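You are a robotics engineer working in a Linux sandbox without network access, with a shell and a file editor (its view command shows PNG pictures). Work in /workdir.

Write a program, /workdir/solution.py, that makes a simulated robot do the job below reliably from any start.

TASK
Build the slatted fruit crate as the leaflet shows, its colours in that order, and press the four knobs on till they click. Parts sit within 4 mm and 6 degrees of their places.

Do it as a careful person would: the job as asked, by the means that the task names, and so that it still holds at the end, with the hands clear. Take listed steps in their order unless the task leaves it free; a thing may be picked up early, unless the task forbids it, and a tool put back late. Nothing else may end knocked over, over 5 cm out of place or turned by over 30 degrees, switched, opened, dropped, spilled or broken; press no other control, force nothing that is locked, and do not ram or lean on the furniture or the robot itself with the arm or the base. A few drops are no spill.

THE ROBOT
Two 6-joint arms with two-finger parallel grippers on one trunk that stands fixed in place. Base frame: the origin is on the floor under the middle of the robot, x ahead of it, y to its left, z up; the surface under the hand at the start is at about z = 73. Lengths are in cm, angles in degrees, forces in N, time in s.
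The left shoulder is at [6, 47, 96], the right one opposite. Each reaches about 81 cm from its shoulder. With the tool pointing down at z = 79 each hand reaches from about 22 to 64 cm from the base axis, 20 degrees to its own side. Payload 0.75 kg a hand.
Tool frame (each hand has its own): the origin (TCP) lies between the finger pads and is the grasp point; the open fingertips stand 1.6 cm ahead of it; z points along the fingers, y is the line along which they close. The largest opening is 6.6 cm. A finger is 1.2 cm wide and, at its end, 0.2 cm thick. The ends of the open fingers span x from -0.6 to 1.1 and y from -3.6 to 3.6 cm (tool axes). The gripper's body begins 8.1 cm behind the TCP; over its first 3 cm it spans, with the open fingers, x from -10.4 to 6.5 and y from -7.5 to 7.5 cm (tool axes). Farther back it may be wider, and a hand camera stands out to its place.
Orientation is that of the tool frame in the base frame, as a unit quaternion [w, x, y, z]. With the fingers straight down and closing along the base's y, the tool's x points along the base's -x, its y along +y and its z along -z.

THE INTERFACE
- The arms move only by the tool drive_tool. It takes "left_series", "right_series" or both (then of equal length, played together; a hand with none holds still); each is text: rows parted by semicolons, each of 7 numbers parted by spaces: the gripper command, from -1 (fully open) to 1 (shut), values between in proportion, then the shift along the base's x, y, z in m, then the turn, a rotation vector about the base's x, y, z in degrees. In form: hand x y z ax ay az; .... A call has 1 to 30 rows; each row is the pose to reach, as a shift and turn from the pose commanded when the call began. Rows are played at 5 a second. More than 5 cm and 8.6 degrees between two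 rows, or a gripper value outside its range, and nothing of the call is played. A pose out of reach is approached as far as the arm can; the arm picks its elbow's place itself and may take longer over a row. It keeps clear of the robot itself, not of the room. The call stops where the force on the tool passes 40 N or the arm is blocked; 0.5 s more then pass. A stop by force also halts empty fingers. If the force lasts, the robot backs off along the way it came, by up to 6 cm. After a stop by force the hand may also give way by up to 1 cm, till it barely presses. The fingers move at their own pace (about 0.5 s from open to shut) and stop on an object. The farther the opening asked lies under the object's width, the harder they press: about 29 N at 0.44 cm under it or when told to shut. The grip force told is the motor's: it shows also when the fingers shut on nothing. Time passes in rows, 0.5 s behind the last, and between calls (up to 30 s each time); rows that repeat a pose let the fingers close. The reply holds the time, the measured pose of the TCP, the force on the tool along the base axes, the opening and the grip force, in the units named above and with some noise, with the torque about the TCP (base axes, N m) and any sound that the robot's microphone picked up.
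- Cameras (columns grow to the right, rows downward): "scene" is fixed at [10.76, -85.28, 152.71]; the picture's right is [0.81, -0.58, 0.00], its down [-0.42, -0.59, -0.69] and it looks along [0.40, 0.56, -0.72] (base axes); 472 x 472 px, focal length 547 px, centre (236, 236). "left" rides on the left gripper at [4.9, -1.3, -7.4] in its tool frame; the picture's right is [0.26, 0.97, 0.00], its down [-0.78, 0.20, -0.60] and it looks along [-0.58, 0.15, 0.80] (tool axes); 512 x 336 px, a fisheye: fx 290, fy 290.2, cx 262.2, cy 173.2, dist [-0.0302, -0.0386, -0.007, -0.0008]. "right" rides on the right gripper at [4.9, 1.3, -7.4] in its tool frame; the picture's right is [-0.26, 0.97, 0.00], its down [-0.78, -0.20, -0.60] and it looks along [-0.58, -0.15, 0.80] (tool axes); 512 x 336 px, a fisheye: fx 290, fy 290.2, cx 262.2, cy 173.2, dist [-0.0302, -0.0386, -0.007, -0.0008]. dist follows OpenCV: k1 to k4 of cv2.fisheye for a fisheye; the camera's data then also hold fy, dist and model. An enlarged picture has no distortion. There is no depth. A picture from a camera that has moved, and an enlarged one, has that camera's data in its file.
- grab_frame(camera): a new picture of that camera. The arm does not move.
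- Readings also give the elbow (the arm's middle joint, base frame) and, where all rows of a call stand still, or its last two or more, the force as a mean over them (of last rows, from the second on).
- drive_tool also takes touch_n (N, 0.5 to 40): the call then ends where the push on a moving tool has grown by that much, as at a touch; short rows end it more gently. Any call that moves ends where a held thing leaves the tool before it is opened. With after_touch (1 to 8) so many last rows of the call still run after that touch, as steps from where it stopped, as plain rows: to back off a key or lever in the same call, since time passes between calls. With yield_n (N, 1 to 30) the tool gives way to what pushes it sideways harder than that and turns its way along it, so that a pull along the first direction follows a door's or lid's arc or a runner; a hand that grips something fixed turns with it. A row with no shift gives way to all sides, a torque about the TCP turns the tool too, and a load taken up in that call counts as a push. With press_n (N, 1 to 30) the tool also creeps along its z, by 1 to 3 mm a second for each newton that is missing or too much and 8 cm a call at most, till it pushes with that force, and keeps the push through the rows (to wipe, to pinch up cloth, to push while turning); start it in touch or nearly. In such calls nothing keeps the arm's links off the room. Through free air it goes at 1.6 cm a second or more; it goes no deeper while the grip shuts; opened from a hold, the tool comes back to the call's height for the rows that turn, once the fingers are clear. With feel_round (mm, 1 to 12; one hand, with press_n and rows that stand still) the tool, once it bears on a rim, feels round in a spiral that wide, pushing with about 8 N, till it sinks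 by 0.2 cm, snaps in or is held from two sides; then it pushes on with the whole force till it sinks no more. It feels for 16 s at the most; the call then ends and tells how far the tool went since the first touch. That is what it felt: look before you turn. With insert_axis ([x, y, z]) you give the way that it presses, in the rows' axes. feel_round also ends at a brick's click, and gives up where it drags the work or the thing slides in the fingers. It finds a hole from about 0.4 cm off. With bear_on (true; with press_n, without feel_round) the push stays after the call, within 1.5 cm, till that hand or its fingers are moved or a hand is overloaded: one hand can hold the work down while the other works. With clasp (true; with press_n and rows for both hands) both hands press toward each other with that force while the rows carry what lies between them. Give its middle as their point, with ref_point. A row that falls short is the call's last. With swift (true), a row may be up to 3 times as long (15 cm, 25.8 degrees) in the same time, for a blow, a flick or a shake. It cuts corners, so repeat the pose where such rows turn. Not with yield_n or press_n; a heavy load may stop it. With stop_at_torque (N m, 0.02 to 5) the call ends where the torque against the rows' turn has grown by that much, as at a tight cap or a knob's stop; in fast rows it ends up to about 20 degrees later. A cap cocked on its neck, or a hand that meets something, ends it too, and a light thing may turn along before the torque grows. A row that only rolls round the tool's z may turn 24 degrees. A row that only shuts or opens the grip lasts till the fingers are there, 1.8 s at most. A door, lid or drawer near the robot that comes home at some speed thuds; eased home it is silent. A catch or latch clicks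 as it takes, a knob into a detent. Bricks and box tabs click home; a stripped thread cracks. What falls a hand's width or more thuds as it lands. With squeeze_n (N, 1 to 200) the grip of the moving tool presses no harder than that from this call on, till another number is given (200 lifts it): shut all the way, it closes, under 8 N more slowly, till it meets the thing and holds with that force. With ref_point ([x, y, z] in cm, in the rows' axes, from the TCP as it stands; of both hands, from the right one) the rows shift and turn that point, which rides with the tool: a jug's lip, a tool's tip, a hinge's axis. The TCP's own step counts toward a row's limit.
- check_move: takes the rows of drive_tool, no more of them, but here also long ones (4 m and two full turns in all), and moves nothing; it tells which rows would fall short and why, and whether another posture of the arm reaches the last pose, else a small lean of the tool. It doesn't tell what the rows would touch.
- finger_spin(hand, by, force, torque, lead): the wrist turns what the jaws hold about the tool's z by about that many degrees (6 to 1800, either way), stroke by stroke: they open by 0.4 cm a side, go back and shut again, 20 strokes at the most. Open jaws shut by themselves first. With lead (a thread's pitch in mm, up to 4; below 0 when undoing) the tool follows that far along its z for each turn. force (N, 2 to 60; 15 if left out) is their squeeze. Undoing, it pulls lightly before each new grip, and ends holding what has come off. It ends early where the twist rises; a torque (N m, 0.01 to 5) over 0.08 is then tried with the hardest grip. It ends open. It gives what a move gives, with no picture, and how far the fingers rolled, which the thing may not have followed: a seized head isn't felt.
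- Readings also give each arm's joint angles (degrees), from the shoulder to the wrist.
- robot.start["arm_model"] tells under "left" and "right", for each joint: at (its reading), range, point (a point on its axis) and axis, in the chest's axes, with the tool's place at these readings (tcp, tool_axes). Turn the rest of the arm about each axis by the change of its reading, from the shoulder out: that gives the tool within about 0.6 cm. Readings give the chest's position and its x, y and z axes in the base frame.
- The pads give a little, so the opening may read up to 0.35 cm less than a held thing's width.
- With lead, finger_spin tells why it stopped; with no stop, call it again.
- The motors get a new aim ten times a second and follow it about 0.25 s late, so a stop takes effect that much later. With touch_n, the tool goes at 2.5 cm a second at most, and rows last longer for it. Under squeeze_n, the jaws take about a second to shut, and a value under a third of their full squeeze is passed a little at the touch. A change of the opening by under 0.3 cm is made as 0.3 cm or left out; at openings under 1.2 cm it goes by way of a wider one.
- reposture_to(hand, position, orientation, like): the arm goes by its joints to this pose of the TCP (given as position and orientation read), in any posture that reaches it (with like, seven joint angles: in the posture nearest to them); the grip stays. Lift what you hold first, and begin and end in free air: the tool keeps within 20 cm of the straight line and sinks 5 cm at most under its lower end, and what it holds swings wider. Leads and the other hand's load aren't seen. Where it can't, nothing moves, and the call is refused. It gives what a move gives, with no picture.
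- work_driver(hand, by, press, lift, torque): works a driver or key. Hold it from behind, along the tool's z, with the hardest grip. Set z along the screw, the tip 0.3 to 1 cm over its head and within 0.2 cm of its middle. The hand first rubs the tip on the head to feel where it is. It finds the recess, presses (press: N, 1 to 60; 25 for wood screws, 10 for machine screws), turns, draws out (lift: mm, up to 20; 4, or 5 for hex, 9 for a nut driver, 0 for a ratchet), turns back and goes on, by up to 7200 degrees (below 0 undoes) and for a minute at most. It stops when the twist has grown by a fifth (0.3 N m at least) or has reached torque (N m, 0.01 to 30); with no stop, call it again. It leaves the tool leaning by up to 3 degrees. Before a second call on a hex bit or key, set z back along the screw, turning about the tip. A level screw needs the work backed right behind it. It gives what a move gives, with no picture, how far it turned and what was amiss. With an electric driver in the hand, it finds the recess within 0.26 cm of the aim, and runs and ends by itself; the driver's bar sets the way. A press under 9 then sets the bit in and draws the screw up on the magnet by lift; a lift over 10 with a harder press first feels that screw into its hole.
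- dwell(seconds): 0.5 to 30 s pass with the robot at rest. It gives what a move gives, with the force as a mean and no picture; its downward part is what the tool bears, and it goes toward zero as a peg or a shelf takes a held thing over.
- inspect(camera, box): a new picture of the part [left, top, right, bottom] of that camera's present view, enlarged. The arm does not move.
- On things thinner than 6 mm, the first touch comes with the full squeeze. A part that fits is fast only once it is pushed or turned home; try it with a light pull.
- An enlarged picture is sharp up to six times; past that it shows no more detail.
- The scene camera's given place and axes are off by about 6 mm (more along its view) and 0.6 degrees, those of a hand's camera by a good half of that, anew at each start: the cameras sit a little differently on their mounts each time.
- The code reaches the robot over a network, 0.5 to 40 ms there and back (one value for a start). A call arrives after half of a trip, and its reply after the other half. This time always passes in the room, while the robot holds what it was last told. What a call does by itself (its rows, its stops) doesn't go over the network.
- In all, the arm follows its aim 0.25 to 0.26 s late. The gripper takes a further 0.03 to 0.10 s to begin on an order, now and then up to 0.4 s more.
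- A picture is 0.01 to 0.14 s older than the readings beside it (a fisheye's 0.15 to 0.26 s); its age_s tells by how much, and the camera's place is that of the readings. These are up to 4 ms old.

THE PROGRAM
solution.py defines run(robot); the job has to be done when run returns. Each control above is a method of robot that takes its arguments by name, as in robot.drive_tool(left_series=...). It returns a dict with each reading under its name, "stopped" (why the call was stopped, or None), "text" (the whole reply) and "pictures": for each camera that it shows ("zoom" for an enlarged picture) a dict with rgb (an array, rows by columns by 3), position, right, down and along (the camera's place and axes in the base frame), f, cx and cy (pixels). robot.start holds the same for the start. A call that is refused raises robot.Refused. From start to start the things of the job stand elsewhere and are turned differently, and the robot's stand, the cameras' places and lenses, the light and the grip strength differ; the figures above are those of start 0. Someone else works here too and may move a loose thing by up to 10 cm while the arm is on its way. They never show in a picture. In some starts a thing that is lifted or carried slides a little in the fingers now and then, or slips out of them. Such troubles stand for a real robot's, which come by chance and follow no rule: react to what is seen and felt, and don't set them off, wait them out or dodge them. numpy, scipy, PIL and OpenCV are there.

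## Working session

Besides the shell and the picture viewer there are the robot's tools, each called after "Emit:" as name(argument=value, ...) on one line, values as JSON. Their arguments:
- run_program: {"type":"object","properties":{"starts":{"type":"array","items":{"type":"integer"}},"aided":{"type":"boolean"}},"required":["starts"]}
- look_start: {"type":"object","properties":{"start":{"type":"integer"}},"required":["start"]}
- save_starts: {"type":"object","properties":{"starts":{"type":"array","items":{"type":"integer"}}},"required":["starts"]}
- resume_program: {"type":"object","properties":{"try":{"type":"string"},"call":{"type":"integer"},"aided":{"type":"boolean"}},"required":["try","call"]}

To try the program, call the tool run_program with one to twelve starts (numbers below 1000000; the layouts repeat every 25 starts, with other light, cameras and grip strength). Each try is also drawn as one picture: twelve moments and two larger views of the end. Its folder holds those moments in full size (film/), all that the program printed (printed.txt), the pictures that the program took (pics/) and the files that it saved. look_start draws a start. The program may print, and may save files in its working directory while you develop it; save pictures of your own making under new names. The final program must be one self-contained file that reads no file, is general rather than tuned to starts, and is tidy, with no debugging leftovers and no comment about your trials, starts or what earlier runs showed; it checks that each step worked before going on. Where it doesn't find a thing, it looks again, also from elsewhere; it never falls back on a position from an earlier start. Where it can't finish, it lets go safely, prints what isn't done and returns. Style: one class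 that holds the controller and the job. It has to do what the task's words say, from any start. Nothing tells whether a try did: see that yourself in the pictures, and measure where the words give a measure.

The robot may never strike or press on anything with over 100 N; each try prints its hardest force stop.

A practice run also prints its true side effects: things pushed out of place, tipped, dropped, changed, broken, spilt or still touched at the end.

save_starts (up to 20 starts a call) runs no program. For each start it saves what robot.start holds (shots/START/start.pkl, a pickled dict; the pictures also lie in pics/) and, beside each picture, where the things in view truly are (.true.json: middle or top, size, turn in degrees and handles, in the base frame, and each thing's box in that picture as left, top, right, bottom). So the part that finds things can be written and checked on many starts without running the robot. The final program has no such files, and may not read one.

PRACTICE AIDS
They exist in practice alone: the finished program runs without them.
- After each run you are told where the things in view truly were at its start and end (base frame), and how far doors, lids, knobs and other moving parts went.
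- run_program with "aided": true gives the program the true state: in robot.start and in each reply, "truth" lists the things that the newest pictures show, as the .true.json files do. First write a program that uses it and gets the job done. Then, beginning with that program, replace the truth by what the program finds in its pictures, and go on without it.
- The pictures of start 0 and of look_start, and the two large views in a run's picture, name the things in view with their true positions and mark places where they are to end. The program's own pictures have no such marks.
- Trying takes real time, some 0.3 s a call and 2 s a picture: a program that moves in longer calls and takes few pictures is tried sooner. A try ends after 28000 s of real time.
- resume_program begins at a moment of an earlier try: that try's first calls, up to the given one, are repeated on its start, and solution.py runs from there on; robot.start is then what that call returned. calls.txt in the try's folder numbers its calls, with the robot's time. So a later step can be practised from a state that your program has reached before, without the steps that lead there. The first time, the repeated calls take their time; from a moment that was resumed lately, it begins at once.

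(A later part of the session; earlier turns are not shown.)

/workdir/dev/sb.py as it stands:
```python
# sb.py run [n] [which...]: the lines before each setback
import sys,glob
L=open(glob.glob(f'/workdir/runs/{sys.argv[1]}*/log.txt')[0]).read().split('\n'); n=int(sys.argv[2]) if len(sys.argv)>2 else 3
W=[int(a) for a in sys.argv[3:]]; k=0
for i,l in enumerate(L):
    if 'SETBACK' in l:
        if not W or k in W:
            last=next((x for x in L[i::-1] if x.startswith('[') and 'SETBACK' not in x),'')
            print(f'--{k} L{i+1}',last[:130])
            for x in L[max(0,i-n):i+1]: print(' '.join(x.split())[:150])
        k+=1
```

View /workdir/runs/013_start9/film.png

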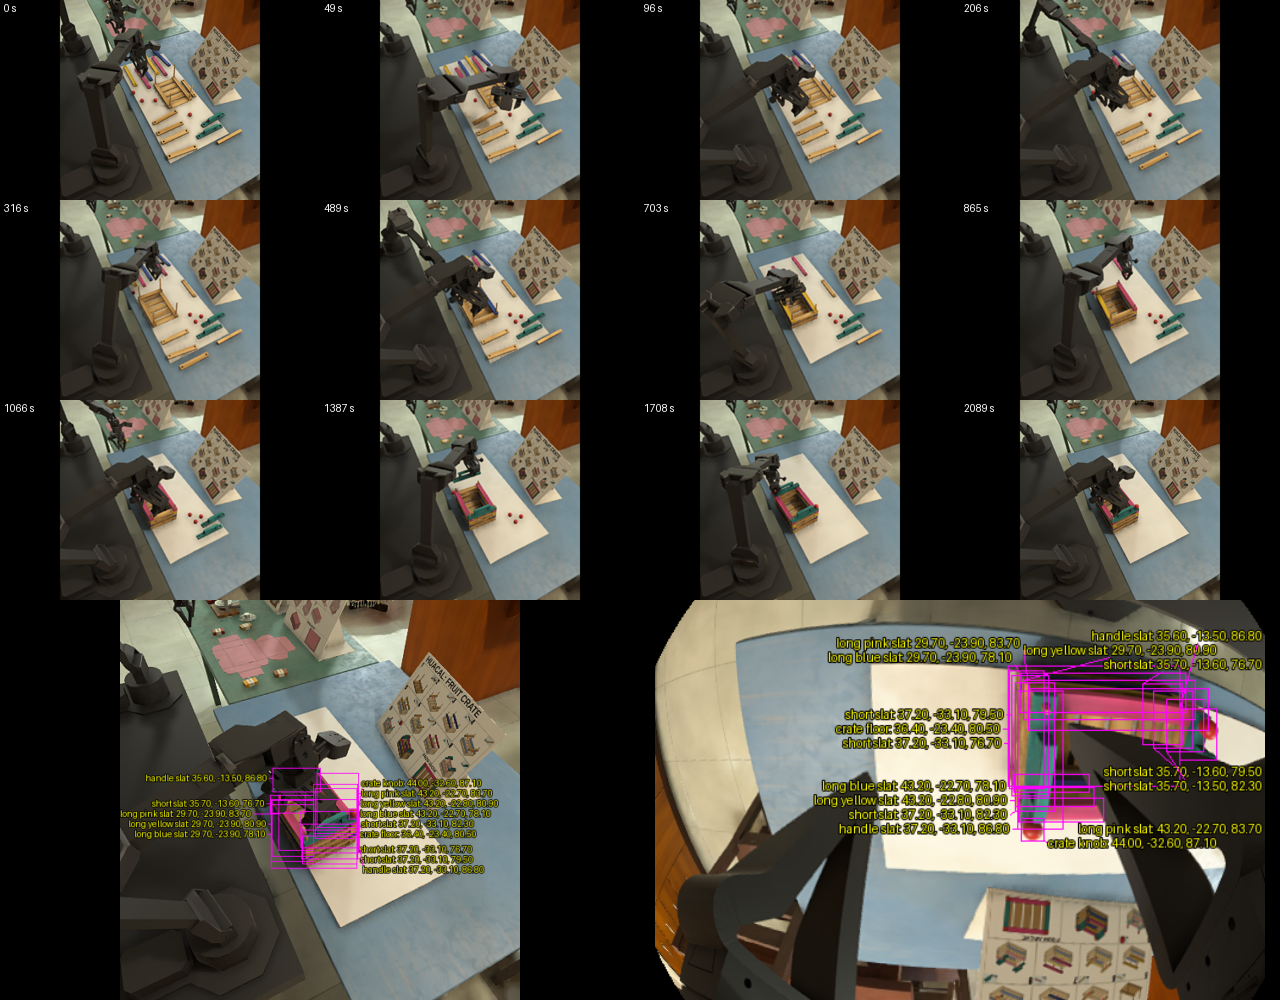

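```bash
cd /workdir; timeout 60 python dev/sb.py 013_start9 4 0 1 2 3 4 | head -60
```

```text
--0 L330 [372 t404] pick left long blue [61.28 19.2  74.73] roll 1 z [ 0.05 -0.4  -0.91] off 4.5 cost 1.4
lead z 77.82 err [ 0.13 -0.03 0.37] [-0. -0.59 0.15] lag [-0.2 0.37 -0.07 -0.37 -1.24 0.57] F [ 6.9 -1.5 2.8]
lead z 76.62 err [-0.14 0.13 -0. ] [-0.06 0.22 -0.05] lag [ 0.01 0.58 -0.9 -0.17 -1.31 0.3 ] F [-15.9 4.3 5. ]
lead z 76.17 err [0.08 0.05 0.46] [-0.04 -0.27 -0.02] lag [-0.39 1.1 -1.02 -0.25 -1.46 0.3 ] F [-15.9 5.4 8.2]
lead z 76.02 err [ 0.28 -0.05 0.63] [-0.19 -0.7 0.24] lag [-0.39 1.68 -0.97 -0.3 -1.27 0.51] F [-16.3 7. 12.4]
[381] SETBACK the fingers missed the blue long part pick<move<complete<build<main<run<<module><_run_code<_run_module_as_ma
--1 L839 [815 t836] pick left long pink [55.93 11.57 74.82] roll -1 z [ 0.   -0.41 -0.91] off 4.5 cost -0.9
lead z 77.82 err [ 0.17 -0.02 -0.11] [-0.06 -0.21 -0.07] lag [-0.18 0.68 -1.27 -0.37 -0.94 0.25] F [-15.9 8.5 2.6]
lead z 76.62 err [-0.03 -0.05 -0.09] [-0.11 0.56 0.13] lag [-0.23 0.31 -0.33 -0.17 -1.54 0.51] F [-8.8 4.8 3.5]
lead z 76.17 err [ 0.25 -0.12 0.36] [-0.5 -0.52 0.16] lag [-0.29 0.55 -0.2 0.2 -1.26 0.3 ] F [11.2 -4. 9.5]
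lead z 76.02 err [ 0.22 -0.11 0.5 ] [-0.5 -0.26 0.52] lag [-0.36 0.94 -0.08 0.76 -0.8 0.36] F [-5.3 3. 9.8]
[824] SETBACK the fingers missed the pink long part pick<move<complete<build<main<run<<module><_run_code<_run_module_as_ma
--2 L934 [953 t1000] thread [0.  6.8 9.7]
lead z 84.98 err [-0.05 -0.1 0.05] [ 0.09 -0.2 0.01] lag [ 0.34 1.43 0.54 -0.41 -1.73 0.4 ] F [3.2 0.9 5.8]
grip 3.5 3.47 0.2
lead z 92.03 err [-0.14 -0.15 -0.67] [-0.68 0.7 0.24] lag [ 0.32 -1.07 -0.26 -0.52 -1. 0.81] F [ 0.3 0.5 -8. ]
fit#249 crate loose q 0.36 n 577 d [-0.08 0.13 0.02 0.08 -0.1 0.74]
[974] SETBACK the wood crate part is not where it should be confirm<sight<check_seat<thread<build_in<complete<build<main<run<<modu
--3 L1023 [1052 t1115] thread [-9.8  0.  11.1]
fit#288 handle held q 0.48 n 72 d [ 0.01 -0.04 0.21 1.85 -5.74 0.08]
fit#289 handle held q 0.56 n 46 d [-1.18 0.02 -0.05 -4.39 7.83 0.76]
fit#290 handle held q 0.47 n 74 d [ 0.15 -0.06 0.82 2.13 -13.47 0.04]
fit#291 crate loose q 0.39 n 219 d [-0.02 0.05 -0.01 -0.01 0.04 -0.34]
[1067] SETBACK the wood crate part is not where it should be confirm<sight<engage<thread<build_in<complete<build<main<run<<module><
--4 L1143 [1187 t1269] thread [-9.8  0.  11.1]
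lead z 92.21 err [-0.25 0.04 -0.54] [-0.34 0.81 0.46] lag [ 0.2 -0.93 -0.33 -0.11 -0.69 0.31] F [ 1.3 -0.2 -8.1]
fit#335 crate loose q 0.42 n 222 d [ 0.02 0.07 0.02 0.02 -0.07 -0.32]
fit#336 handle loose q 0.79 n 66 d [-0.02 0.04 -0.07 0.66 -2.66 0.07]
miss [ 0.02 -0.04 -0.39 0.03 -0.05 0.24]
[1210] SETBACK the teal handle part is not down in its place check_seat<thread<build_in<complete<build<main<run<<module><_run_code<
```

```bash
cd /workdir; OMP_NUM_THREADS=1 timeout 120 python dev/fv.py 013_start9 249 291 287 336 419 458 | head
```

```text
(no output)
```

View /tmp/m.png

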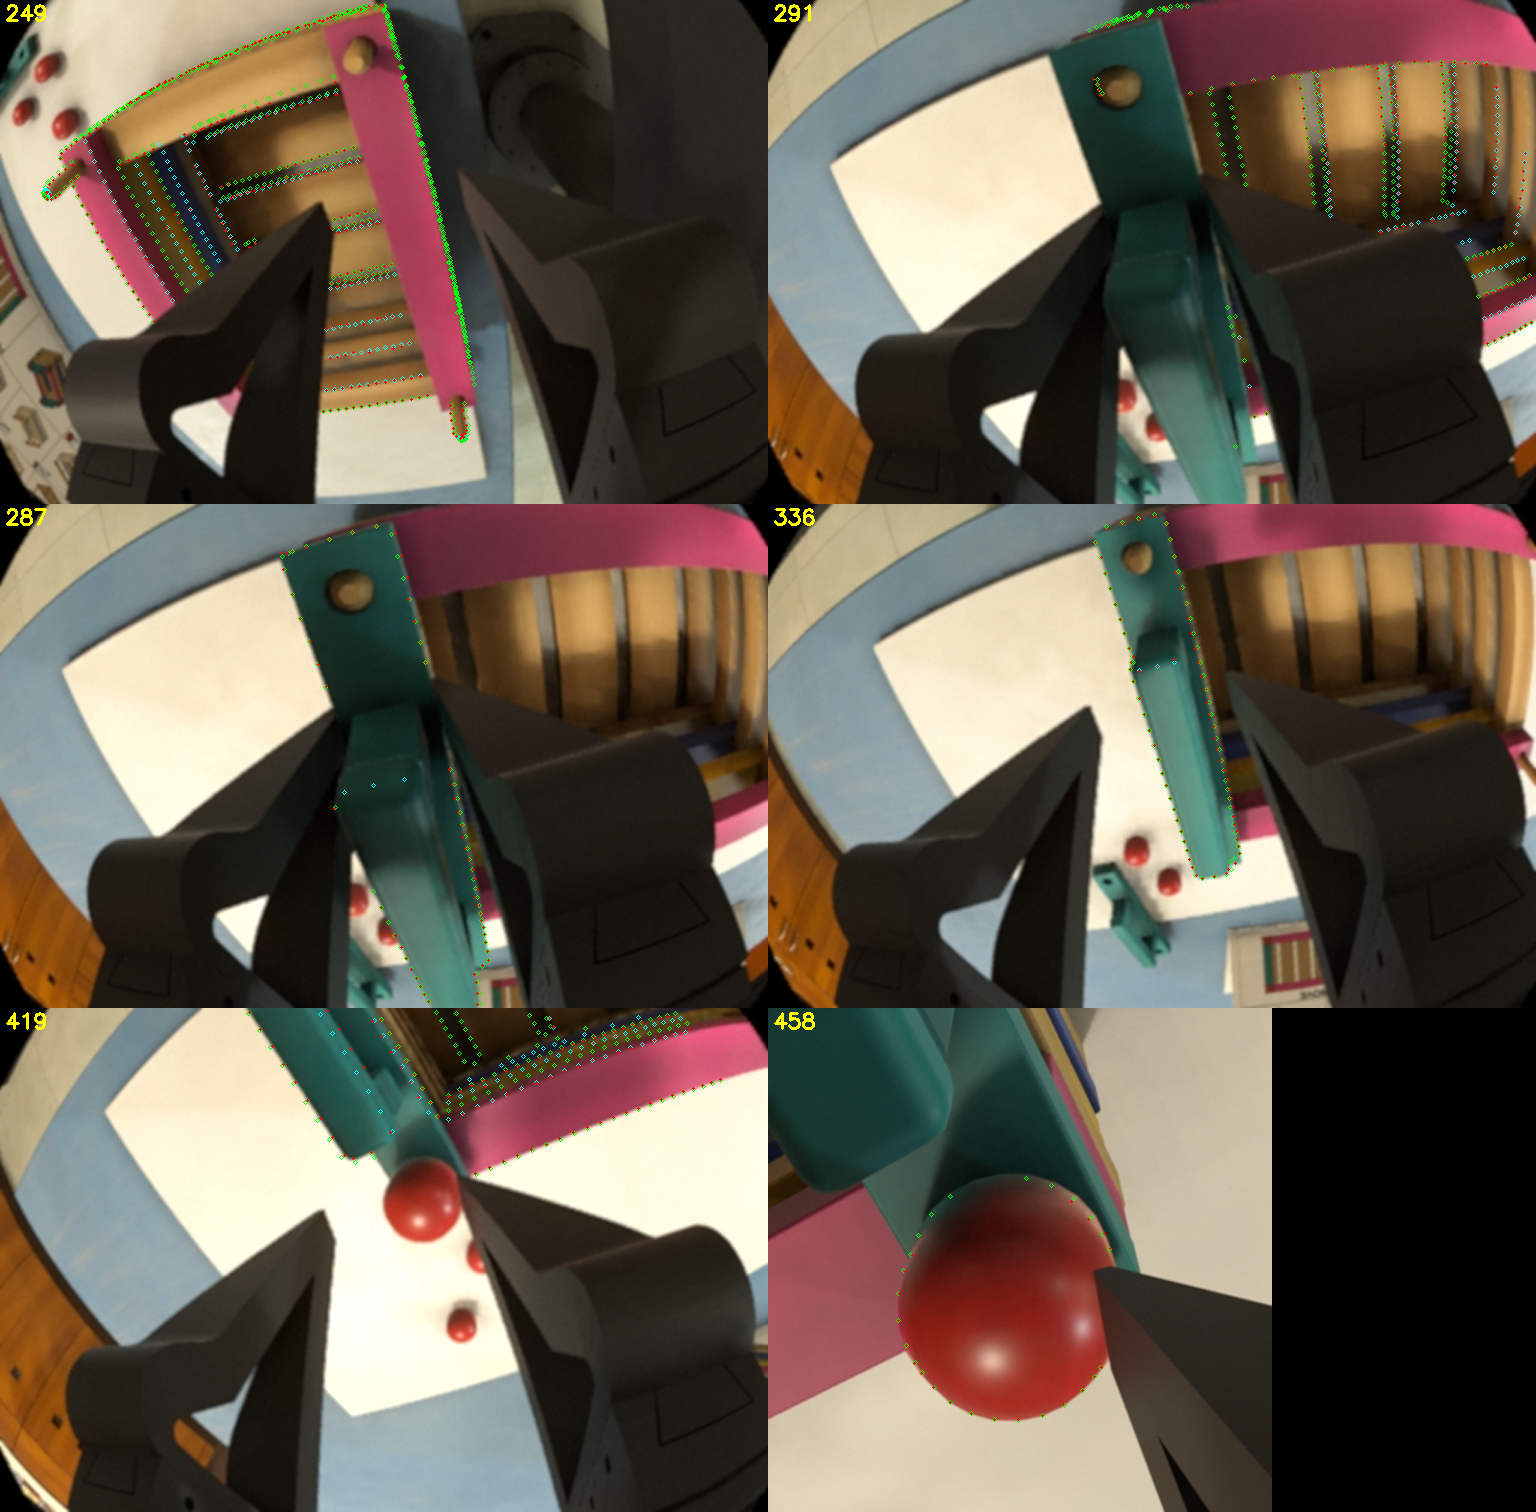

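```bash
cd /workdir; timeout 60 python dev/sb.py 013_start8 3 | cut -c1-140 | head -70
```

```text
--0 L119 [166 t192] pick right knob red [ 35.66 -18.07  75.06] roll 0 z [ 0.  0. -1.] off 0.4 cost 2.9
grip 0 2.03 33.0
lead z 79.94 err [-0.11 0.04 -0.55] [-0.49 0.25 -0.16] lag [ 0.17 -0.87 -1.23 -0.67 -0.16 0.6 ] F [-2.3 -2.4 -6.3]
fit#13 knob held q 0.51 n 22 d [ 0.24 0.18 0.05 0.8 -0.3 -0.01]
[180] SETBACK the red knob part is not where it should be confirm<check_hold<pick<move<place_crate<build<main<run<<module><_run_
--1 L156 [237 t267] pick right knob red [ 40.01 -26.14  75.11] roll 0 z [ 0.  0. -1.] off 0.3 cost 2.8
grip 0 2.11 32.3
lead z 80.03 err [-0.29 -0.14 -0.56] [-0.38 0.81 -0.21] lag [ 0.09 -0.64 -1.39 0.2 0.02 -0.17] F [-2.4 -2.1 -6.7]
fit#16 knob held q 0.55 n 21 d [ 0.06 -0.09 -0.12 -0.47 -1.54 -0.06]
[251] SETBACK the red knob part is not where it should be confirm<check_hold<pick<move<place_crate<build<main<run<<module><_run_
--2 L204 [342 t387] pick right knob red [ 39.94 -26.11  75.09] roll 0 z [ 0.  0. -1.] off 0.4 cost 2.8
grip 0 2.16 33.0
lead z 79.92 err [-0.21 -0.06 -0.35] [-0.17 0.55 0.19] lag [ 0.11 -0.77 -1.04 -0.07 -0.06 0.22] F [-2.7 -2.2 -7.3]
fit#19 knob held q 0.42 n 25 d [ 0.05 0.03 0.06 1.11 -0.02 0.04]
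[356] SETBACK the red knob part is not where it should be confirm<check_hold<pick<move<place_crate<build<main<run<<module><_run_
--3 L241 [413 t471] pick right knob red [ 39.85 -26.12  75.11] roll 0 z [ 0.  0. -1.] off 0.4 cost 2.8
grip 0 2.03 32.9
lead z 79.98 err [-0.21 -0.1 -0.47] [-0.38 0.74 0.2 ] lag [ 0.04 -0.79 -0.94 -0.77 -0.55 0.87] F [-3. -1.1 -6.9]
fit#22 knob held q 0.49 n 20 d [ 0.08 0.04 -0.02 -0.79 -1.83 0.16]
[427] SETBACK the red knob part is not where it should be confirm<check_hold<pick<move<place_crate<build<main<run<<module><_run_
--4 L288 [518 t589] pick right knob red [ 40.03 -26.06  75.07] roll 0 z [ 0.  0. -1.] off 0.4 cost 2.8
grip 0 2.03 32.8
lead z 79.93 err [-0.12 -0.07 -0.4 ] [-0.51 0.76 -0.05] lag [ 0.29 -0.85 -0.74 -0.81 -0.72 0.64] F [-2. -1.6 -7.1]
fit#25 knob held q 0.35 n 19 d [ 0.15 0.03 0.02 -1.01 -0.73 0.24]
[532] SETBACK the red knob part is not where it should be confirm<check_hold<pick<move<place_crate<build<main<run<<module><_run_
--5 L364 [636 t734] pull [60.28 -5.86] [ 42.  -15.5] 8 88 [-11.16  -6.8    2.08] [ 0.64 -0.   -0.77]
lead z 76.05 err [-0.13 0.18 0.06] [-0.23 0.8 0.18] lag [-0.45 -0.6 0.61 -4. -0.67 4. ] F [ 8.6 8. -7. ]
lead z 76.05 err [-0.43 -0.16 0.07] [-0.6 1.4 -0.2] lag [-0.57 0.1 0.39 -4. 1.04 4. ] F [ 8.1 6.2 -4.1]
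!reply {'stopped in row 16 (right hand)': 'the held thing left the tool; the commanded pose is now the measured one'}
[649] SETBACK the right arm stopped: stopped in row 16 (right hand): the held thing left the tool; the commanded pose is now the measured on
--6 L404 [732 t856] pick right knob red [ 54.86 -34.95  75.06] roll 0 z [ 0.  0. -1.] off 0.2 cost 2.9
grip 0 2.13 33.1
lead z 79.80 err [-0.06 0.04 -0.66] [-0.16 0.55 0.32] lag [-0.75 -2.42 0.67 1.66 -1.26 -1.68] F [-2.5 -1.9 -6. ]
fit#35 knob held q 0.50 n 17 d [ 0.15 0.13 -0. 0.94 -0.47 0.08]
[746] SETBACK the red knob part is not where it should be confirm<check_hold<pick<move<place_crate<build<main<run<<module><_run_
--7 L460 [827 t981] pick right knob red [ 56.47 -30.5   75.05] roll 0 z [ 0.    0.26 -0.97] off 0.0 cost 3.3
grip 0 2.13 33.4
lead z 80.02 err [-0.14 -0.07 -0.63] [-0.21 0.92 -0.06] lag [-0.67 -2.2 0.63 1.34 -0.73 -1.71] F [-2.9 -0.9 -7. ]
fit#41 knob held q 0.49 n 26 d [-0.04 -0.2 0.08 -0.16 1.65 -0.22]
[842] SETBACK the red knob part is not where it should be confirm<check_hold<pick<move<place_crate<build<main<run<<module><_run_
--8 L507 [933 t1101] pick right knob red [ 42.62 -32.1   75.06] roll 0 z [ 0.  0. -1.] off 0.3 cost 3.3
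grip 0 2.03 32.8
lead z 79.94 err [-0.14 -0.14 -0.46] [-0.12 0.21 -0.2 ] lag [-0.25 -2.09 1.69 -0.9 -3.02 0.46] F [ 1.4 0.9 -6.2]
fit#44 knob held q 0.55 n 22 d [ 0.01 0. -0.02 -0.75 -0.79 0.04]
[947] SETBACK the red knob part is not where it should be confirm<check_hold<pick<move<place_crate<build<main<run<<module><_run_
--9 L557 [1027 t1215] pull [ 57.37 -16.88] [ 43.5 -21.5] 27 87 [1.95 6.8  2.67] [ 0.34  0.   -0.94]
lead z 79.89 err [ 0.08 0.01 -0.25] [-0.34 0.67 -0.38] lag [-0.29 -4. 4. 0.98 -4. -0.65] F [18.6 13.5 -4.3]
lead z 78.49 err [0.35 0.18 1.05] [ 0.07 -0.2 -0.11] lag [-0.26 -2.2 4. 0.73 -4. -0.57] F [-2.2 -3.2 2.3]
lead z 77.29 err [0.29 0.11 1.02] [ 0.13 -0.53 -0.04] lag [-0.25 -1.55 4. 0.96 -4. -0.62] F [3.8 2.6 4.1]
[1033] SETBACK the fingers did not get round the crate floor's beam pull<place_crate<build<main<run<<module><_run_code<_run_module_as_main
--10 L731 [1233 t1443] pick right long blue [44.76 -3.36 74.58] roll -0 z [ 0.  0. -1.] off -6.0 cost 0.8
lead z 78.95 err [0.26 0.39 0.79] [ 0.64 -0.12 0.19] lag [ 0.38 -2.65 4. -0.84 -4. 0.66] F [3.7 3.2 3.8]
lead z 77.55 err [0.32 0.34 0.86] [ 0.7 -0.59 0.16] lag [ 0.41 -2.22 4. -0.78 -4. 0.84] F [2.6 4.6 3.4]
lead z 76.35 err [0.2 0.19 0.65] [ 0.15 -0.3 0.15] lag [ 0.41 -1.99 4. -0.38 -4. 0.93] F [3.4 5.3 3.5]
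[1240] SETBACK the fingers missed the blue long part pick<build_in<complete<build<main<run<<module><_run_code<_run_module_a
--11 L975 [1491 t1712] put [44.5 -3.5 74.6] yaw -15 roll 0
fit#128 long held q 0.98 n 39 d [-0. -0.01 -0.03 -0.27 -0.23 0.25]
[1491 t1712] put [44.5 -3.5 74.6] yaw -15 roll 0
!reply {'stopped in row 4 (left hand)': 'the held thing left the tool; the commanded pose is now the measured one'}
[1492] SETBACK the left arm stopped: stopped in row 4 (left hand): the held thing left the tool; the commanded pose is now the measured one 
```

```bash
cd /workdir; grep -rh "joints allow" runs/*/log.txt runs/*/printed.txt runs/*/calls.txt 2>/dev/null | cut -c1-420 | head -5; sed -n '640,652p' runs/013_start8/calls.txt | cut -c1-200; grep -n "lead" runs/013_start8/log.txt | awk 'NR%14==0' | sed 's/  */ /g' | sed 's/err.*lag/lag/' | cut -c1-70 | head -60
```

```text
right joints allow a turn about the tool's z of: [140.0, -200.0]
dict_keys(['stopped', 'text', 'time', 'left_position', 'left_orientation', 'left_ft_force', 'left_torque', 'left_opening', 'left_finger_force', 'left_joint angles', 'left_elbow', 'right_position', 'right_orientation', 'right_ft_force', 'right_torque', 'right_opening', 'right_finger_force', 'right_joint angles', 'right_elbow', "right joints allow a turn about the tool's z of", 'chest position', 'chest axes', 'pictures
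640 745.5 s grab_frame
641 746.5 s drive_tool
642 747.4 s drive_tool
643 748.1 s drive_tool
644 748.9 s drive_tool
645 749.6 s drive_tool
646 751.7 s drive_tool
647 753.1 s drive_tool
648 754.5 s drive_tool
649 758.6 s drive_tool
650 759.5 s drive_tool
651 760.5 s drive_tool
652 765.6 s drive_tool
16: lead z 98.00 lag [-0.1 -1.19 0.02 0.35 -0.75 0.1 ] F [-1.3 -1.3 -6
30: lead z 108.00 lag [-0.06 -1.22 1.88 0.21 -0.96 0.32] F [ 7.2 -1.8 
54: lead z 79.12 lag [ 0.62 1.21 -2.28 -1.01 0.04 1.38] F [-15.4 -6.1 
75: lead z 76.35 lag [ 0.2 1.28 -0.82 -0.39 -1.44 0.57] F [-9.5 -5.2 4
96: lead z 75.75 lag [ 0.17 1.26 -0.66 -0.53 -0.61 0.89] F [4.3 3.2 3.
120: lead z 82.44 lag [ 0.16 -1.18 -0.92 -0.72 -0.15 0.69] F [-2. -1.8
137: lead z 102.00 lag [-0.12 0.63 -0.64 -0.33 -0.63 -0.21] F [-5.7 9.
159: lead z 79.55 lag [-0.41 1.26 0.36 0.36 -1.44 -0.5 ] F [3.3 2.4 4.
175: lead z 95.00 lag [ 0.4 1.21 -1.21 0.09 -1.07 0.14] F [-10.5 -3.2 
189: lead z 94.00 lag [ 0.34 0.06 0.38 -0.36 -1.57 -0.19] F [-11.8 4.9
212: lead z 81.50 lag [-0.53 -0.87 -0.8 1.1 -0.64 -1.45] F [-1.7 -2.4 
227: lead z 108.00 lag [ 0.08 -1.17 1.49 0.13 -0.6 0.23] F [ 7.7 -2.6 
251: lead z 102.00 lag [ 0.49 -0.96 0.28 0.14 -0.81 0.57] F [-0.5 -0.8
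265: lead z 108.00 lag [ 0.67 -1.34 2.12 -0.58 -1.35 0.59] F [7.1 3.3 
282: lead z 76.62 lag [ 0.24 1.7 -0.51 -0.65 -0.94 0.6 ] F [3. 1.7 4.6
302: lead z 100.00 lag [ 0.88 -0.72 1.46 -0.51 -1.09 1.23] F [ 9.2 -2.
320: lead z 76.20 lag [ 0.1 1.6 -0.54 0.3 -0.74 -0.24] F [3.5 2.7 3.5]
342: lead z 80.06 lag [-0.09 -1.96 0.45 0.28 -2.09 -0.29] F [-3. -2. -
364:[649] SETBACK the right arm stopped: stopped in row 16 (right hand
379: lead z 93.00 lag [-0.37 -3.28 4. -0.41 -3.97 -0.17] F [7.3 8. 0.4
396: lead z 79.21 lag [-0.65 0.92 -0.54 1.58 -1.74 -1.58] F [-13.6 -3.
416: lead z 97.00 lag [-0.34 -0.22 1.25 0.31 -0.31 -0.71] F [-6.3 -4.8
434: lead z 77.84 lag [ 0.08 1.26 0.15 -0.45 -0.62 0.43] F [ 0.9 -0.1 
455: lead z 76.23 lag [-0.69 0.43 0.41 1.59 -0.24 -1.95] F [6.3 1.2 2.
475: lead z 99.00 lag [-0.21 -1.21 0.42 -0.15 -0.04 -0.01] F [14.2 1.1
489: lead z 98.00 lag [ 0.03 -0.89 1.68 -0.44 -1.77 -0.88] F [-12.2 19
510: lead z 79.55 lag [-0.22 -0.07 2.52 -0.4 -4. -0.19] F [3. 0.5 3.5]
526: lead z 98.00 lag [ 0.1 -1.35 2.05 0.72 -2.13 0.11] F [ 4.4 -3.1 2
546: lead z 75.59 lag [-0.51 1.63 -0.78 -0.25 -0.12 -0.05] F [-3.1 1. 
566: lead z 98.00 lag [-1.41 -1.28 1.86 1.33 -1.68 -1.58] F [10.7 -4.1
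580: lead z 95.00 lag [ 0.09 -1.97 1. 0.25 -1.09 0.23] F [ 11.5 -10. 1
598: lead z 76.66 lag [-0.59 -2.55 2.21 4. -3. -4. ] F [10.5 10. -6.2]
619: lead z 91.52 lag [-0.41 -0.48 3.15 0.47 -4. -0.47] F [3.2 1.3 4.8
641: lead z 82.76 lag [-0.37 -0.38 2.85 0.93 -3.87 -1.32] F [2.7 1.7 5
666: lead z 89.88 lag [ 0.04 -2.14 4. -0.22 -4. 0.53] F [5.4 4.4 2.8]
686: lead z 91.87 lag [ 0.07 -4. 3.94 -0.13 -4. 0.43] F [-2.1 -1.7 -6.
725: lead z 108.00 lag [ 0.6 -1.54 1.46 -0.07 -0.2 0.79] F [ 7. -3.3 3
742: lead z 102.00 lag [ 0.13 0.65 -0.04 -0.5 -1.06 0.1 ] F [-6.5 8.9 
762: lead z 91.57 lag [ 0.68 0.08 1.58 -1.51 -1.53 1.14] F [3.1 2.2 4.
784: lead z 83.32 lag [ 0.9 -0.25 2.06 -1.43 -2.02 1.56] F [3.1 2.5 3.
808: lead z 76.51 lag [ 0.22 0.84 -1.23 0.17 -0.28 -0.58] F [-6. 12.1 
831: lead z 90.17 lag [-0.73 -0.14 1.85 1.71 -1.46 -1.79] F [2.9 1.5 4
853: lead z 83.17 lag [-0.56 0.39 1.53 2.13 -1.65 -2.29] F [ 2.9 -0.4 
878: lead z 90.14 lag [-0.4 -0.81 3.07 0.35 -4. -0.48] F [2. 1.7 5.3]
901: lead z 80.35 lag [-1.33 0.64 1.6 1.44 -3.5 -2.28] F [ 3.8 -0.4 4.
922: lead z 88.87 lag [ 0.07 0.17 1.06 0.14 -0.27 0.25] F [-1.7 -1.6 1
945: lead z 88.39 lag [ 0.31 -0.12 1.27 -0.11 -0.43 0.24] F [-6.1 -5. 
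968: lead z 75.72 lag [-0.12 0.56 -0.23 0.47 -0.37 -0.36] F [-2.2 2.9 
```

```bash
cd /workdir; sed -n '348,367p;505,514p;548,558p;722,731p' runs/013_start8/log.txt | sed 's/  */ /g' | cut -c1-140
```

```text
 lead z 76.10 err [-0.2 0.06 0.04] [0.11 0.15 0.19] lag [-0.09 0.94 -1.01 0.27 -0.57 -0.28] F [-3.9 -1.5 3.9]
 grip 3.6 3.56 0.1
 lead z 81.57 err [-0.22 -0.15 -0.66] [-0.46 0.64 0.08] lag [-0.1 -1.3 -1.21 0.6 -0.05 -0.36] F [-2.5 -1.3 -5.6]
 fit#32 knob loose q 0.92 n 32 d [-0.11 0.16 0.04 -0.19 0.1 -0.06]
[636 t734] pull [60.28 -5.86] [ 42. -15.5] 8 88 [-11.16 -6.8 2.08] [ 0.64 -0. -0.77]
 lead z 82.05 err [-0.17 -0.01 1.02] [ 0.35 0.56 -0.62] lag [-0.18 1.7 -0.71 -2.95 -1.41 2.58] F [1.4 2.1 4. ]
 fit#33 crate loose q 0.80 n 235 d [-0.08 -0.08 -0.03 -0.04 0.07 -0.09]
 lead z 79.23 err [ 0.09 -0.16 -0.52] [-0.21 0.5 -0.05] lag [-0.22 1.04 -0.4 -3.45 -1.18 3.17] F [-2.6 -2.3 4. ]
 lead z 77.83 err [-0.1 0.1 -0.11] [-0.28 0.17 0.15] lag [-0.05 0.86 -0.21 -4. -1.36 3.88] F [-2.9 -2.5 2.8]
 lead z 76.63 err [ 0.07 -0.14 0.05] [0.16 0.37 0.18] lag [-0.03 1.08 -0.73 -4. -0.82 4. ] F [-7.7 -6.9 5.9]
 lead z 76.18 err [-0.1 0.13 -0.08] [0.06 0.04 0.13] lag [ 0.15 0.99 -0.73 -3.84 -0.35 3.76] F [-6. -7.9 5.2]
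 lead z 76.03 err [0.06 0.13 0.06] [-0.21 0.01 -0.09] lag [-0.32 0.85 -0.24 -4. -0.74 4. ] F [-8.5 -7.7 6.1]
 grip 0 2.18 9.8
 lead z 76.05 err [-0.13 0.18 0.06] [-0.23 0.8 0.18] lag [-0.45 -0.6 0.61 -4. -0.67 4. ] F [ 8.6 8. -7. ]
 lead z 76.05 err [-0.43 -0.16 0.07] [-0.6 1.4 -0.2] lag [-0.57 0.1 0.39 -4. 1.04 4. ] F [ 8.1 6.2 -4.1]
 !reply {'stopped in row 16 (right hand)': 'the held thing left the tool; the commanded pose is now the measured one'}
[649] SETBACK the right arm stopped: stopped in row 16 (right hand): the held thing left the tool; the commanded pose is now the measured on
 grip 3.6 3.56 0.2
 lead z 81.21 err [ 0.08 -0.03 -0.39] [-0.67 -0.02 0.48] lag [ 0.01 -1.46 0.49 1.3 0.12 -0.57] F [ 6.1 3.6 -6.9]
 lead z 102.00 err [0.07 0.67 0.28] [-0.41 2.14 0.54] lag [-0.67 -3.52 2.65 0.52 -2.43 -0.42] F [-1. -0.4 -7.1]
 lead z 79.94 err [-0.14 -0.14 -0.46] [-0.12 0.21 -0.2 ] lag [-0.25 -2.09 1.69 -0.9 -3.02 0.46] F [ 1.4 0.9 -6.2]
 fit#44 knob held q 0.55 n 22 d [ 0.01 0. -0.02 -0.75 -0.79 0.04]
[947] SETBACK the red knob part is not where it should be confirm<check_hold<pick<move<place_crate<build<main<run<<module><_run_
 lead z 82.52 err [-0.08 -0.1 -0.12] [-0.13 0.2 0.2 ] lag [-0.19 -2.2 1.57 -0.85 -3.03 0.69] F [-2.5 -1.3 -8.1]
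[948 t1124] put [ 43. -32. 75.] yaw 0 roll 0
 lead z 79.55 err [0.18 0.3 0.58] [-0.02 -0.36 -0.13] lag [-0.22 -0.07 2.52 -0.4 -4. -0.19] F [3. 0.5 3.5]
 lead z 77.55 err [-0.16 -0.18 0.24] [-0.06 0.24 -0.07] lag [-0.39 0.43 2.21 -0.45 -4. -0.05] F [0.9 2.1 3.4]
 lead z 76.55 err [-0.24 -0.06 -0.08] [-0.04 0.34 -0.19] lag [-0.05 0.47 1.49 -0.58 -4. 0.09] F [-3.3 -2.2 4.3]
 lead z 76.15 err [-0.16 -0.01 -0.16] [-0.24 0.17 0.42] lag [-0.2 0.32 1.32 -0.58 -3.92 -0.06] F [-9.6 -4.2 3.8]
 grip 3.4 3.43 0.0
 grip 3.5 3.54 0.1
 lead z 80.52 err [-0.14 0.05 -0.13] [0.5 0.49 0.07] lag [-0.86 -0.31 -0.87 -0.02 -0.03 -0.54] F [-1.2 1.6 -6.8]
 fit#48 knob loose q 0.81 n 29 d [-0.14 0.06 0.02 1.06 -0.01 -1.14]
[1027 t1215] pull [ 57.37 -16.88] [ 43.5 -21.5] 27 87 [1.95 6.8 2.67] [ 0.34 0. -0.94]
 lead z 82.68 err [ 0.79 -0.16 -0.54] [-2.19 0.94 -0.44] lag [-0.34 -2.29 4. 0.87 -4. -0.45] F [5.3 4.3 4.6]
 fit#49 crate loose q 0.89 n 203 d [-0.04 0.03 0.02 -0.05 0.03 0.13]
 lead z 79.89 err [ 0.08 0.01 -0.25] [-0.34 0.67 -0.38] lag [-0.29 -4. 4. 0.98 -4. -0.65] F [18.6 13.5 -4.3]
 lead z 78.49 err [0.35 0.18 1.05] [ 0.07 -0.2 -0.11] lag [-0.26 -2.2 4. 0.73 -4. -0.57] F [-2.2 -3.2 2.3]
 lead z 77.29 err [0.29 0.11 1.02] [ 0.13 -0.53 -0.04] lag [-0.25 -1.55 4. 0.96 -4. -0.62] F [3.8 2.6 4.1]
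[1033] SETBACK the fingers did not get round the crate floor's beam pull<place_crate<build<main<run<<module><_run_code<_run_module_as_main
 grip 4.2 4.24 0.0
 lead z 81.61 err [ 0.26 0.05 -0.67] [ 0.2 -0.23 0.07] lag [ 0.08 -2.04 -0.18 -0.17 0.26 -0.1 ] F [ 9.1 -15.5 -4.4]
 fit#84 long loose q 0.98 n 68 d [ 0.21 0.21 -0.02 -0.03 0.11 -0. ]
[1233 t1443] pick right long blue [44.76 -3.36 74.58] roll -0 z [ 0. 0. -1.] off -6.0 cost 0.8
 lead z 108.00 err [ 0.14 -0.26 1.04] [-0.54 -1.58 0.37] lag [ 0.6 -1.54 1.46 -0.07 -0.2 0.79] F [ 7. -3.3 3.2]
 lead z 81.25 err [ 0.96 -0.92 -0.39] [-0.45 2.1 -0.28] lag [ 0.3 -2.64 4. -0.3 -4. 0.3 ] F [-4.6 -6.4 2.3]
 fit#85 long loose q 0.97 n 95 d [-0.17 -0.02 0.04 -0.22 0.01 -0.04]
 lead z 78.95 err [0.26 0.39 0.79] [ 0.64 -0.12 0.19] lag [ 0.38 -2.65 4. -0.84 -4. 0.66] F [3.7 3.2 3.8]
 lead z 77.55 err [0.32 0.34 0.86] [ 0.7 -0.59 0.16] lag [ 0.41 -2.22 4. -0.78 -4. 0.84] F [2.6 4.6 3.4]
 lead z 76.35 err [0.2 0.19 0.65] [ 0.15 -0.3 0.15] lag [ 0.41 -1.99 4. -0.38 -4. 0.93] F [3.4 5.3 3.5]
[1240] SETBACK the fingers missed the blue long part pick<build_in<complete<build<main<run<<module><_run_code<_run_module_a
```

```bash
cd /workdir; OMP_NUM_THREADS=1 timeout 120 python dev/fv.py 013_start8 19 25 013_start3 40 90 | head; timeout 60 python dev/sb.py 013_start3 0 | cut -c1-150 | head -24; grep -n "fit#\(3[89]\|4[0-9]\|5[0-6]\|8[89]\|9[0-9]\|10[0-6]\) " runs/013_start3/log.txt | sed 's/  */ /g' | cut -c1-90
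```

```text
--0 L230 [247 t272] pick right long blue [43.74 10.55 74.6 ] roll 0 z [ 0.01  0.34 -0.94] off -6.5 cost 2.2
[259] SETBACK the blue long part is not where it should be confirm<check_hold<pick<build_in<complete<build<main<run<<module><_run
--1 L331 [327 t369] thread [ 0.  -6.8  4.1]
[346] SETBACK the wood crate part is not where it should be confirm<sight<engage<thread<build_in<complete<build<main<run<<module><
--2 L342 [348 t387] put [ 56.5 -21.5  74.6] yaw 90 roll 0
[356] SETBACK the blue long part is not where it should be confirm<put<lay_down<recover<build<main<run<<module><_run_code<_run_mo
--3 L474 [462 t522] pick right long blue [ 56.99 -21.27  76.72] roll 41 z [-0.2   0.43 -0.88] off 4.3 cost 3.5
[474] SETBACK the blue long part is not where it should be confirm<check_hold<pick<move<complete<build<main<run<<module><_run_cod
--4 L484 [475 t536] put [ 61.  -62.   73.7] yaw 15 roll 0
[483] SETBACK the blue long part is not where it should be confirm<put<lay_down<recover<build<main<run<<module><_run_code<_run_mo
--5 L501 [475 t536] put [ 61.  -62.   73.7] yaw 15 roll 0
[532] SETBACK the crate floor is not in view map_crate<survey<build<main<run<<module><_run_code<_run_module_as_main
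--6 L527 [475 t536] put [ 61.  -62.   73.7] yaw 15 roll 0
[613] SETBACK the crate floor is not in view map_crate<survey<build<main<run<<module><_run_code<_run_module_as_main
--7 L542 [475 t536] put [ 61.  -62.   73.7] yaw 15 roll 0
[660] SETBACK the crate floor is not in view map_crate<survey<build<main<run<<module><_run_code<_run_module_as_main
--8 L568 [475 t536] put [ 61.  -62.   73.7] yaw 15 roll 0
[741] SETBACK the crate floor is not in view map_crate<survey<build<main<run<<module><_run_code<_run_module_as_main
--9 L583 [475 t536] put [ 61.  -62.   73.7] yaw 15 roll 0
[788] SETBACK the crate floor is not in view map_crate<survey<build<main<run<<module><_run_code<_run_module_as_main
--10 L609 [475 t536] put [ 61.  -62.   73.7] yaw 15 roll 0
[869] SETBACK the crate floor is not in view map_crate<survey<build<main<run<<module><_run_code<_run_module_as_main
--11 L624 [475 t536] put [ 61.  -62.   73.7] yaw 15 roll 0
[916] SETBACK the crate floor is not in view map_crate<survey<build<main<run<<module><_run_code<_run_module_as_main
193: fit#38 crate loose q 0.72 n 198 d [-0.07 0.03 -0.01 0. 0.1 -0.16]
202: fit#39 crate loose q 0.81 n 327 d [ 0.11 -0.01 0.03 -0.04 0.07 0.17]
203: fit#40 short loose q 0.98 n 35 d [-0. 0.06 -0.07 0.22 -0.1 0.01]
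207: fit#41 long loose q 0.43 n 97 d [ 0.65 0.08 0.03 -1.13 -0.24 0.14]
215: fit#42 long held q 0.30 n 103 d [-0.47 -0.06 0.06 -1.23 -0.9 -0.29]
216: fit#43 long held q 0.28 n 102 d [-0.44 0.02 -0.01 -1.08 1.95 0.18]
217: fit#44 long held q 0.27 n 102 d [-0.49 -0.12 0.04 -0.44 -3.13 -0.76]
218: fit#45 long held q 0.24 n 106 d [-0.32 -0.01 0.1 0.07 3.8 0.03]
219: fit#46 long held q 0.12 n 90 d [ 0.45 -0.07 -0.1 -1.33 -1.89 -0.54]
220: fit#47 long held q 0.29 n 104 d [ 0.71 -0.07 0.04 -1.27 -0.66 -0.39]
221: fit#48 long held q 0.29 n 103 d [ 0.73 0. -0.04 -1.19 2.42 0.05]
222: fit#49 long held q 0.25 n 104 d [ 0.61 -0.1 -0. -1.4 -2.09 -0.79]
223: fit#50 long held q 0.11 n 92 d [0.08 0.04 0.07 0.44 3.29 0.69]
224: fit#51 long held q 0.23 n 98 d [ 0.56 -0.05 -0.09 0.37 -4.08 -0.72]
225: fit#52 long held q 0.10 n 107 d [-0.15 -0.04 0.01 0.07 -0.58 -0.13]
226: fit#53 long held q 0.09 n 107 d [-0.04 -0. 0. 0.19 0.7 0.26]
227: fit#54 long held q 0.10 n 95 d [ 0.32 -0.03 -0.04 -0.64 -1.37 0. ]
228: fit#55 long held q 0.07 n 112 d [0.08 0.01 0.06 0.32 2.18 0.3 ]
229: fit#56 long held q 0.10 n 77 d [ 0.76 -0.04 -0.07 -1.35 -1.68 -0.27]
297: fit#88 long held q 0.12 n 70 d [ 0.24 -0.04 -0.1 -0.5 -3.7 0.18]
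298: fit#89 crate loose q 0.64 n 141 d [-0.02 0.04 -0.01 -0. 0.04 -0.09]
315: fit#90 long held q 0.68 n 60 d [-0.2 -0.47 0.01 1.83 -4.4 -2.87]
316: fit#91 long held q 0.48 n 59 d [-0.15 -0.23 0.07 -0.28 -3.1 -1.03]
317: fit#92 long held q 0.62 n 64 d [ -0.27 -0.56 0.43 -0.14 -10.44 -3.09]
318: fit#93 long held q 0.60 n 43 d [-0.09 0.03 -0.03 0.74 0.9 0.12]
319: fit#94 long held q 0.45 n 67 d [ -0.21 -0.59 0.47 -1.5 -12.21 -3.58]
320: fit#95 long held q 0.63 n 48 d [ 0. -0.42 -0.07 1.27 -4.98 -2.8 ]
321: fit#96 long held q 0.55 n 46 d [-0.02 -0.4 -0.65 1.71 1.09 -2.66]
322: fit#97 long held q 0.59 n 56 d [ -0.01 -0.52 0.27 0.13 -11.18 -2.96]
323: fit#98 long held q 0.40 n 35 d [ 0.26 0.02 -0.01 0.31 0.69 0.08]
324: fit#99 long held q 0.38 n 84 d [-0.26 -0.72 0.25 1.21 -1.7 -8.43]
325: fit#100 long held q 0.47 n 62 d [ 0.1 -0.6 0.02 -1.65 -4.83 -2.89]
326: fit#101 long held q 0.30 n 56 d [ 0.1 -0.28 0.05 -0.49 -4.01 -0.95]
327: fit#102 long held q 0.46 n 63 d [ 0.01 -0.67 0.58 1.27 -10.43 -2.91]
328: fit#103 long held q 0.46 n 42 d [ 0.19 0. -0.07 -1.62 -0.37 0.39]
329: fit#104 long held q 0.08 n 81 d [ 0.21 0.05 -0.12 -0.63 -2.46 0.58]
330: fit#105 crate loose q 0.17 n 169 d [ 0.05 0.17 0.03 0.02 -0.01 0.09]
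341: fit#106 long loose q 0.22 n 93 d [ 0.12 0.35 -0. -0.06 -0. 5. ]
```

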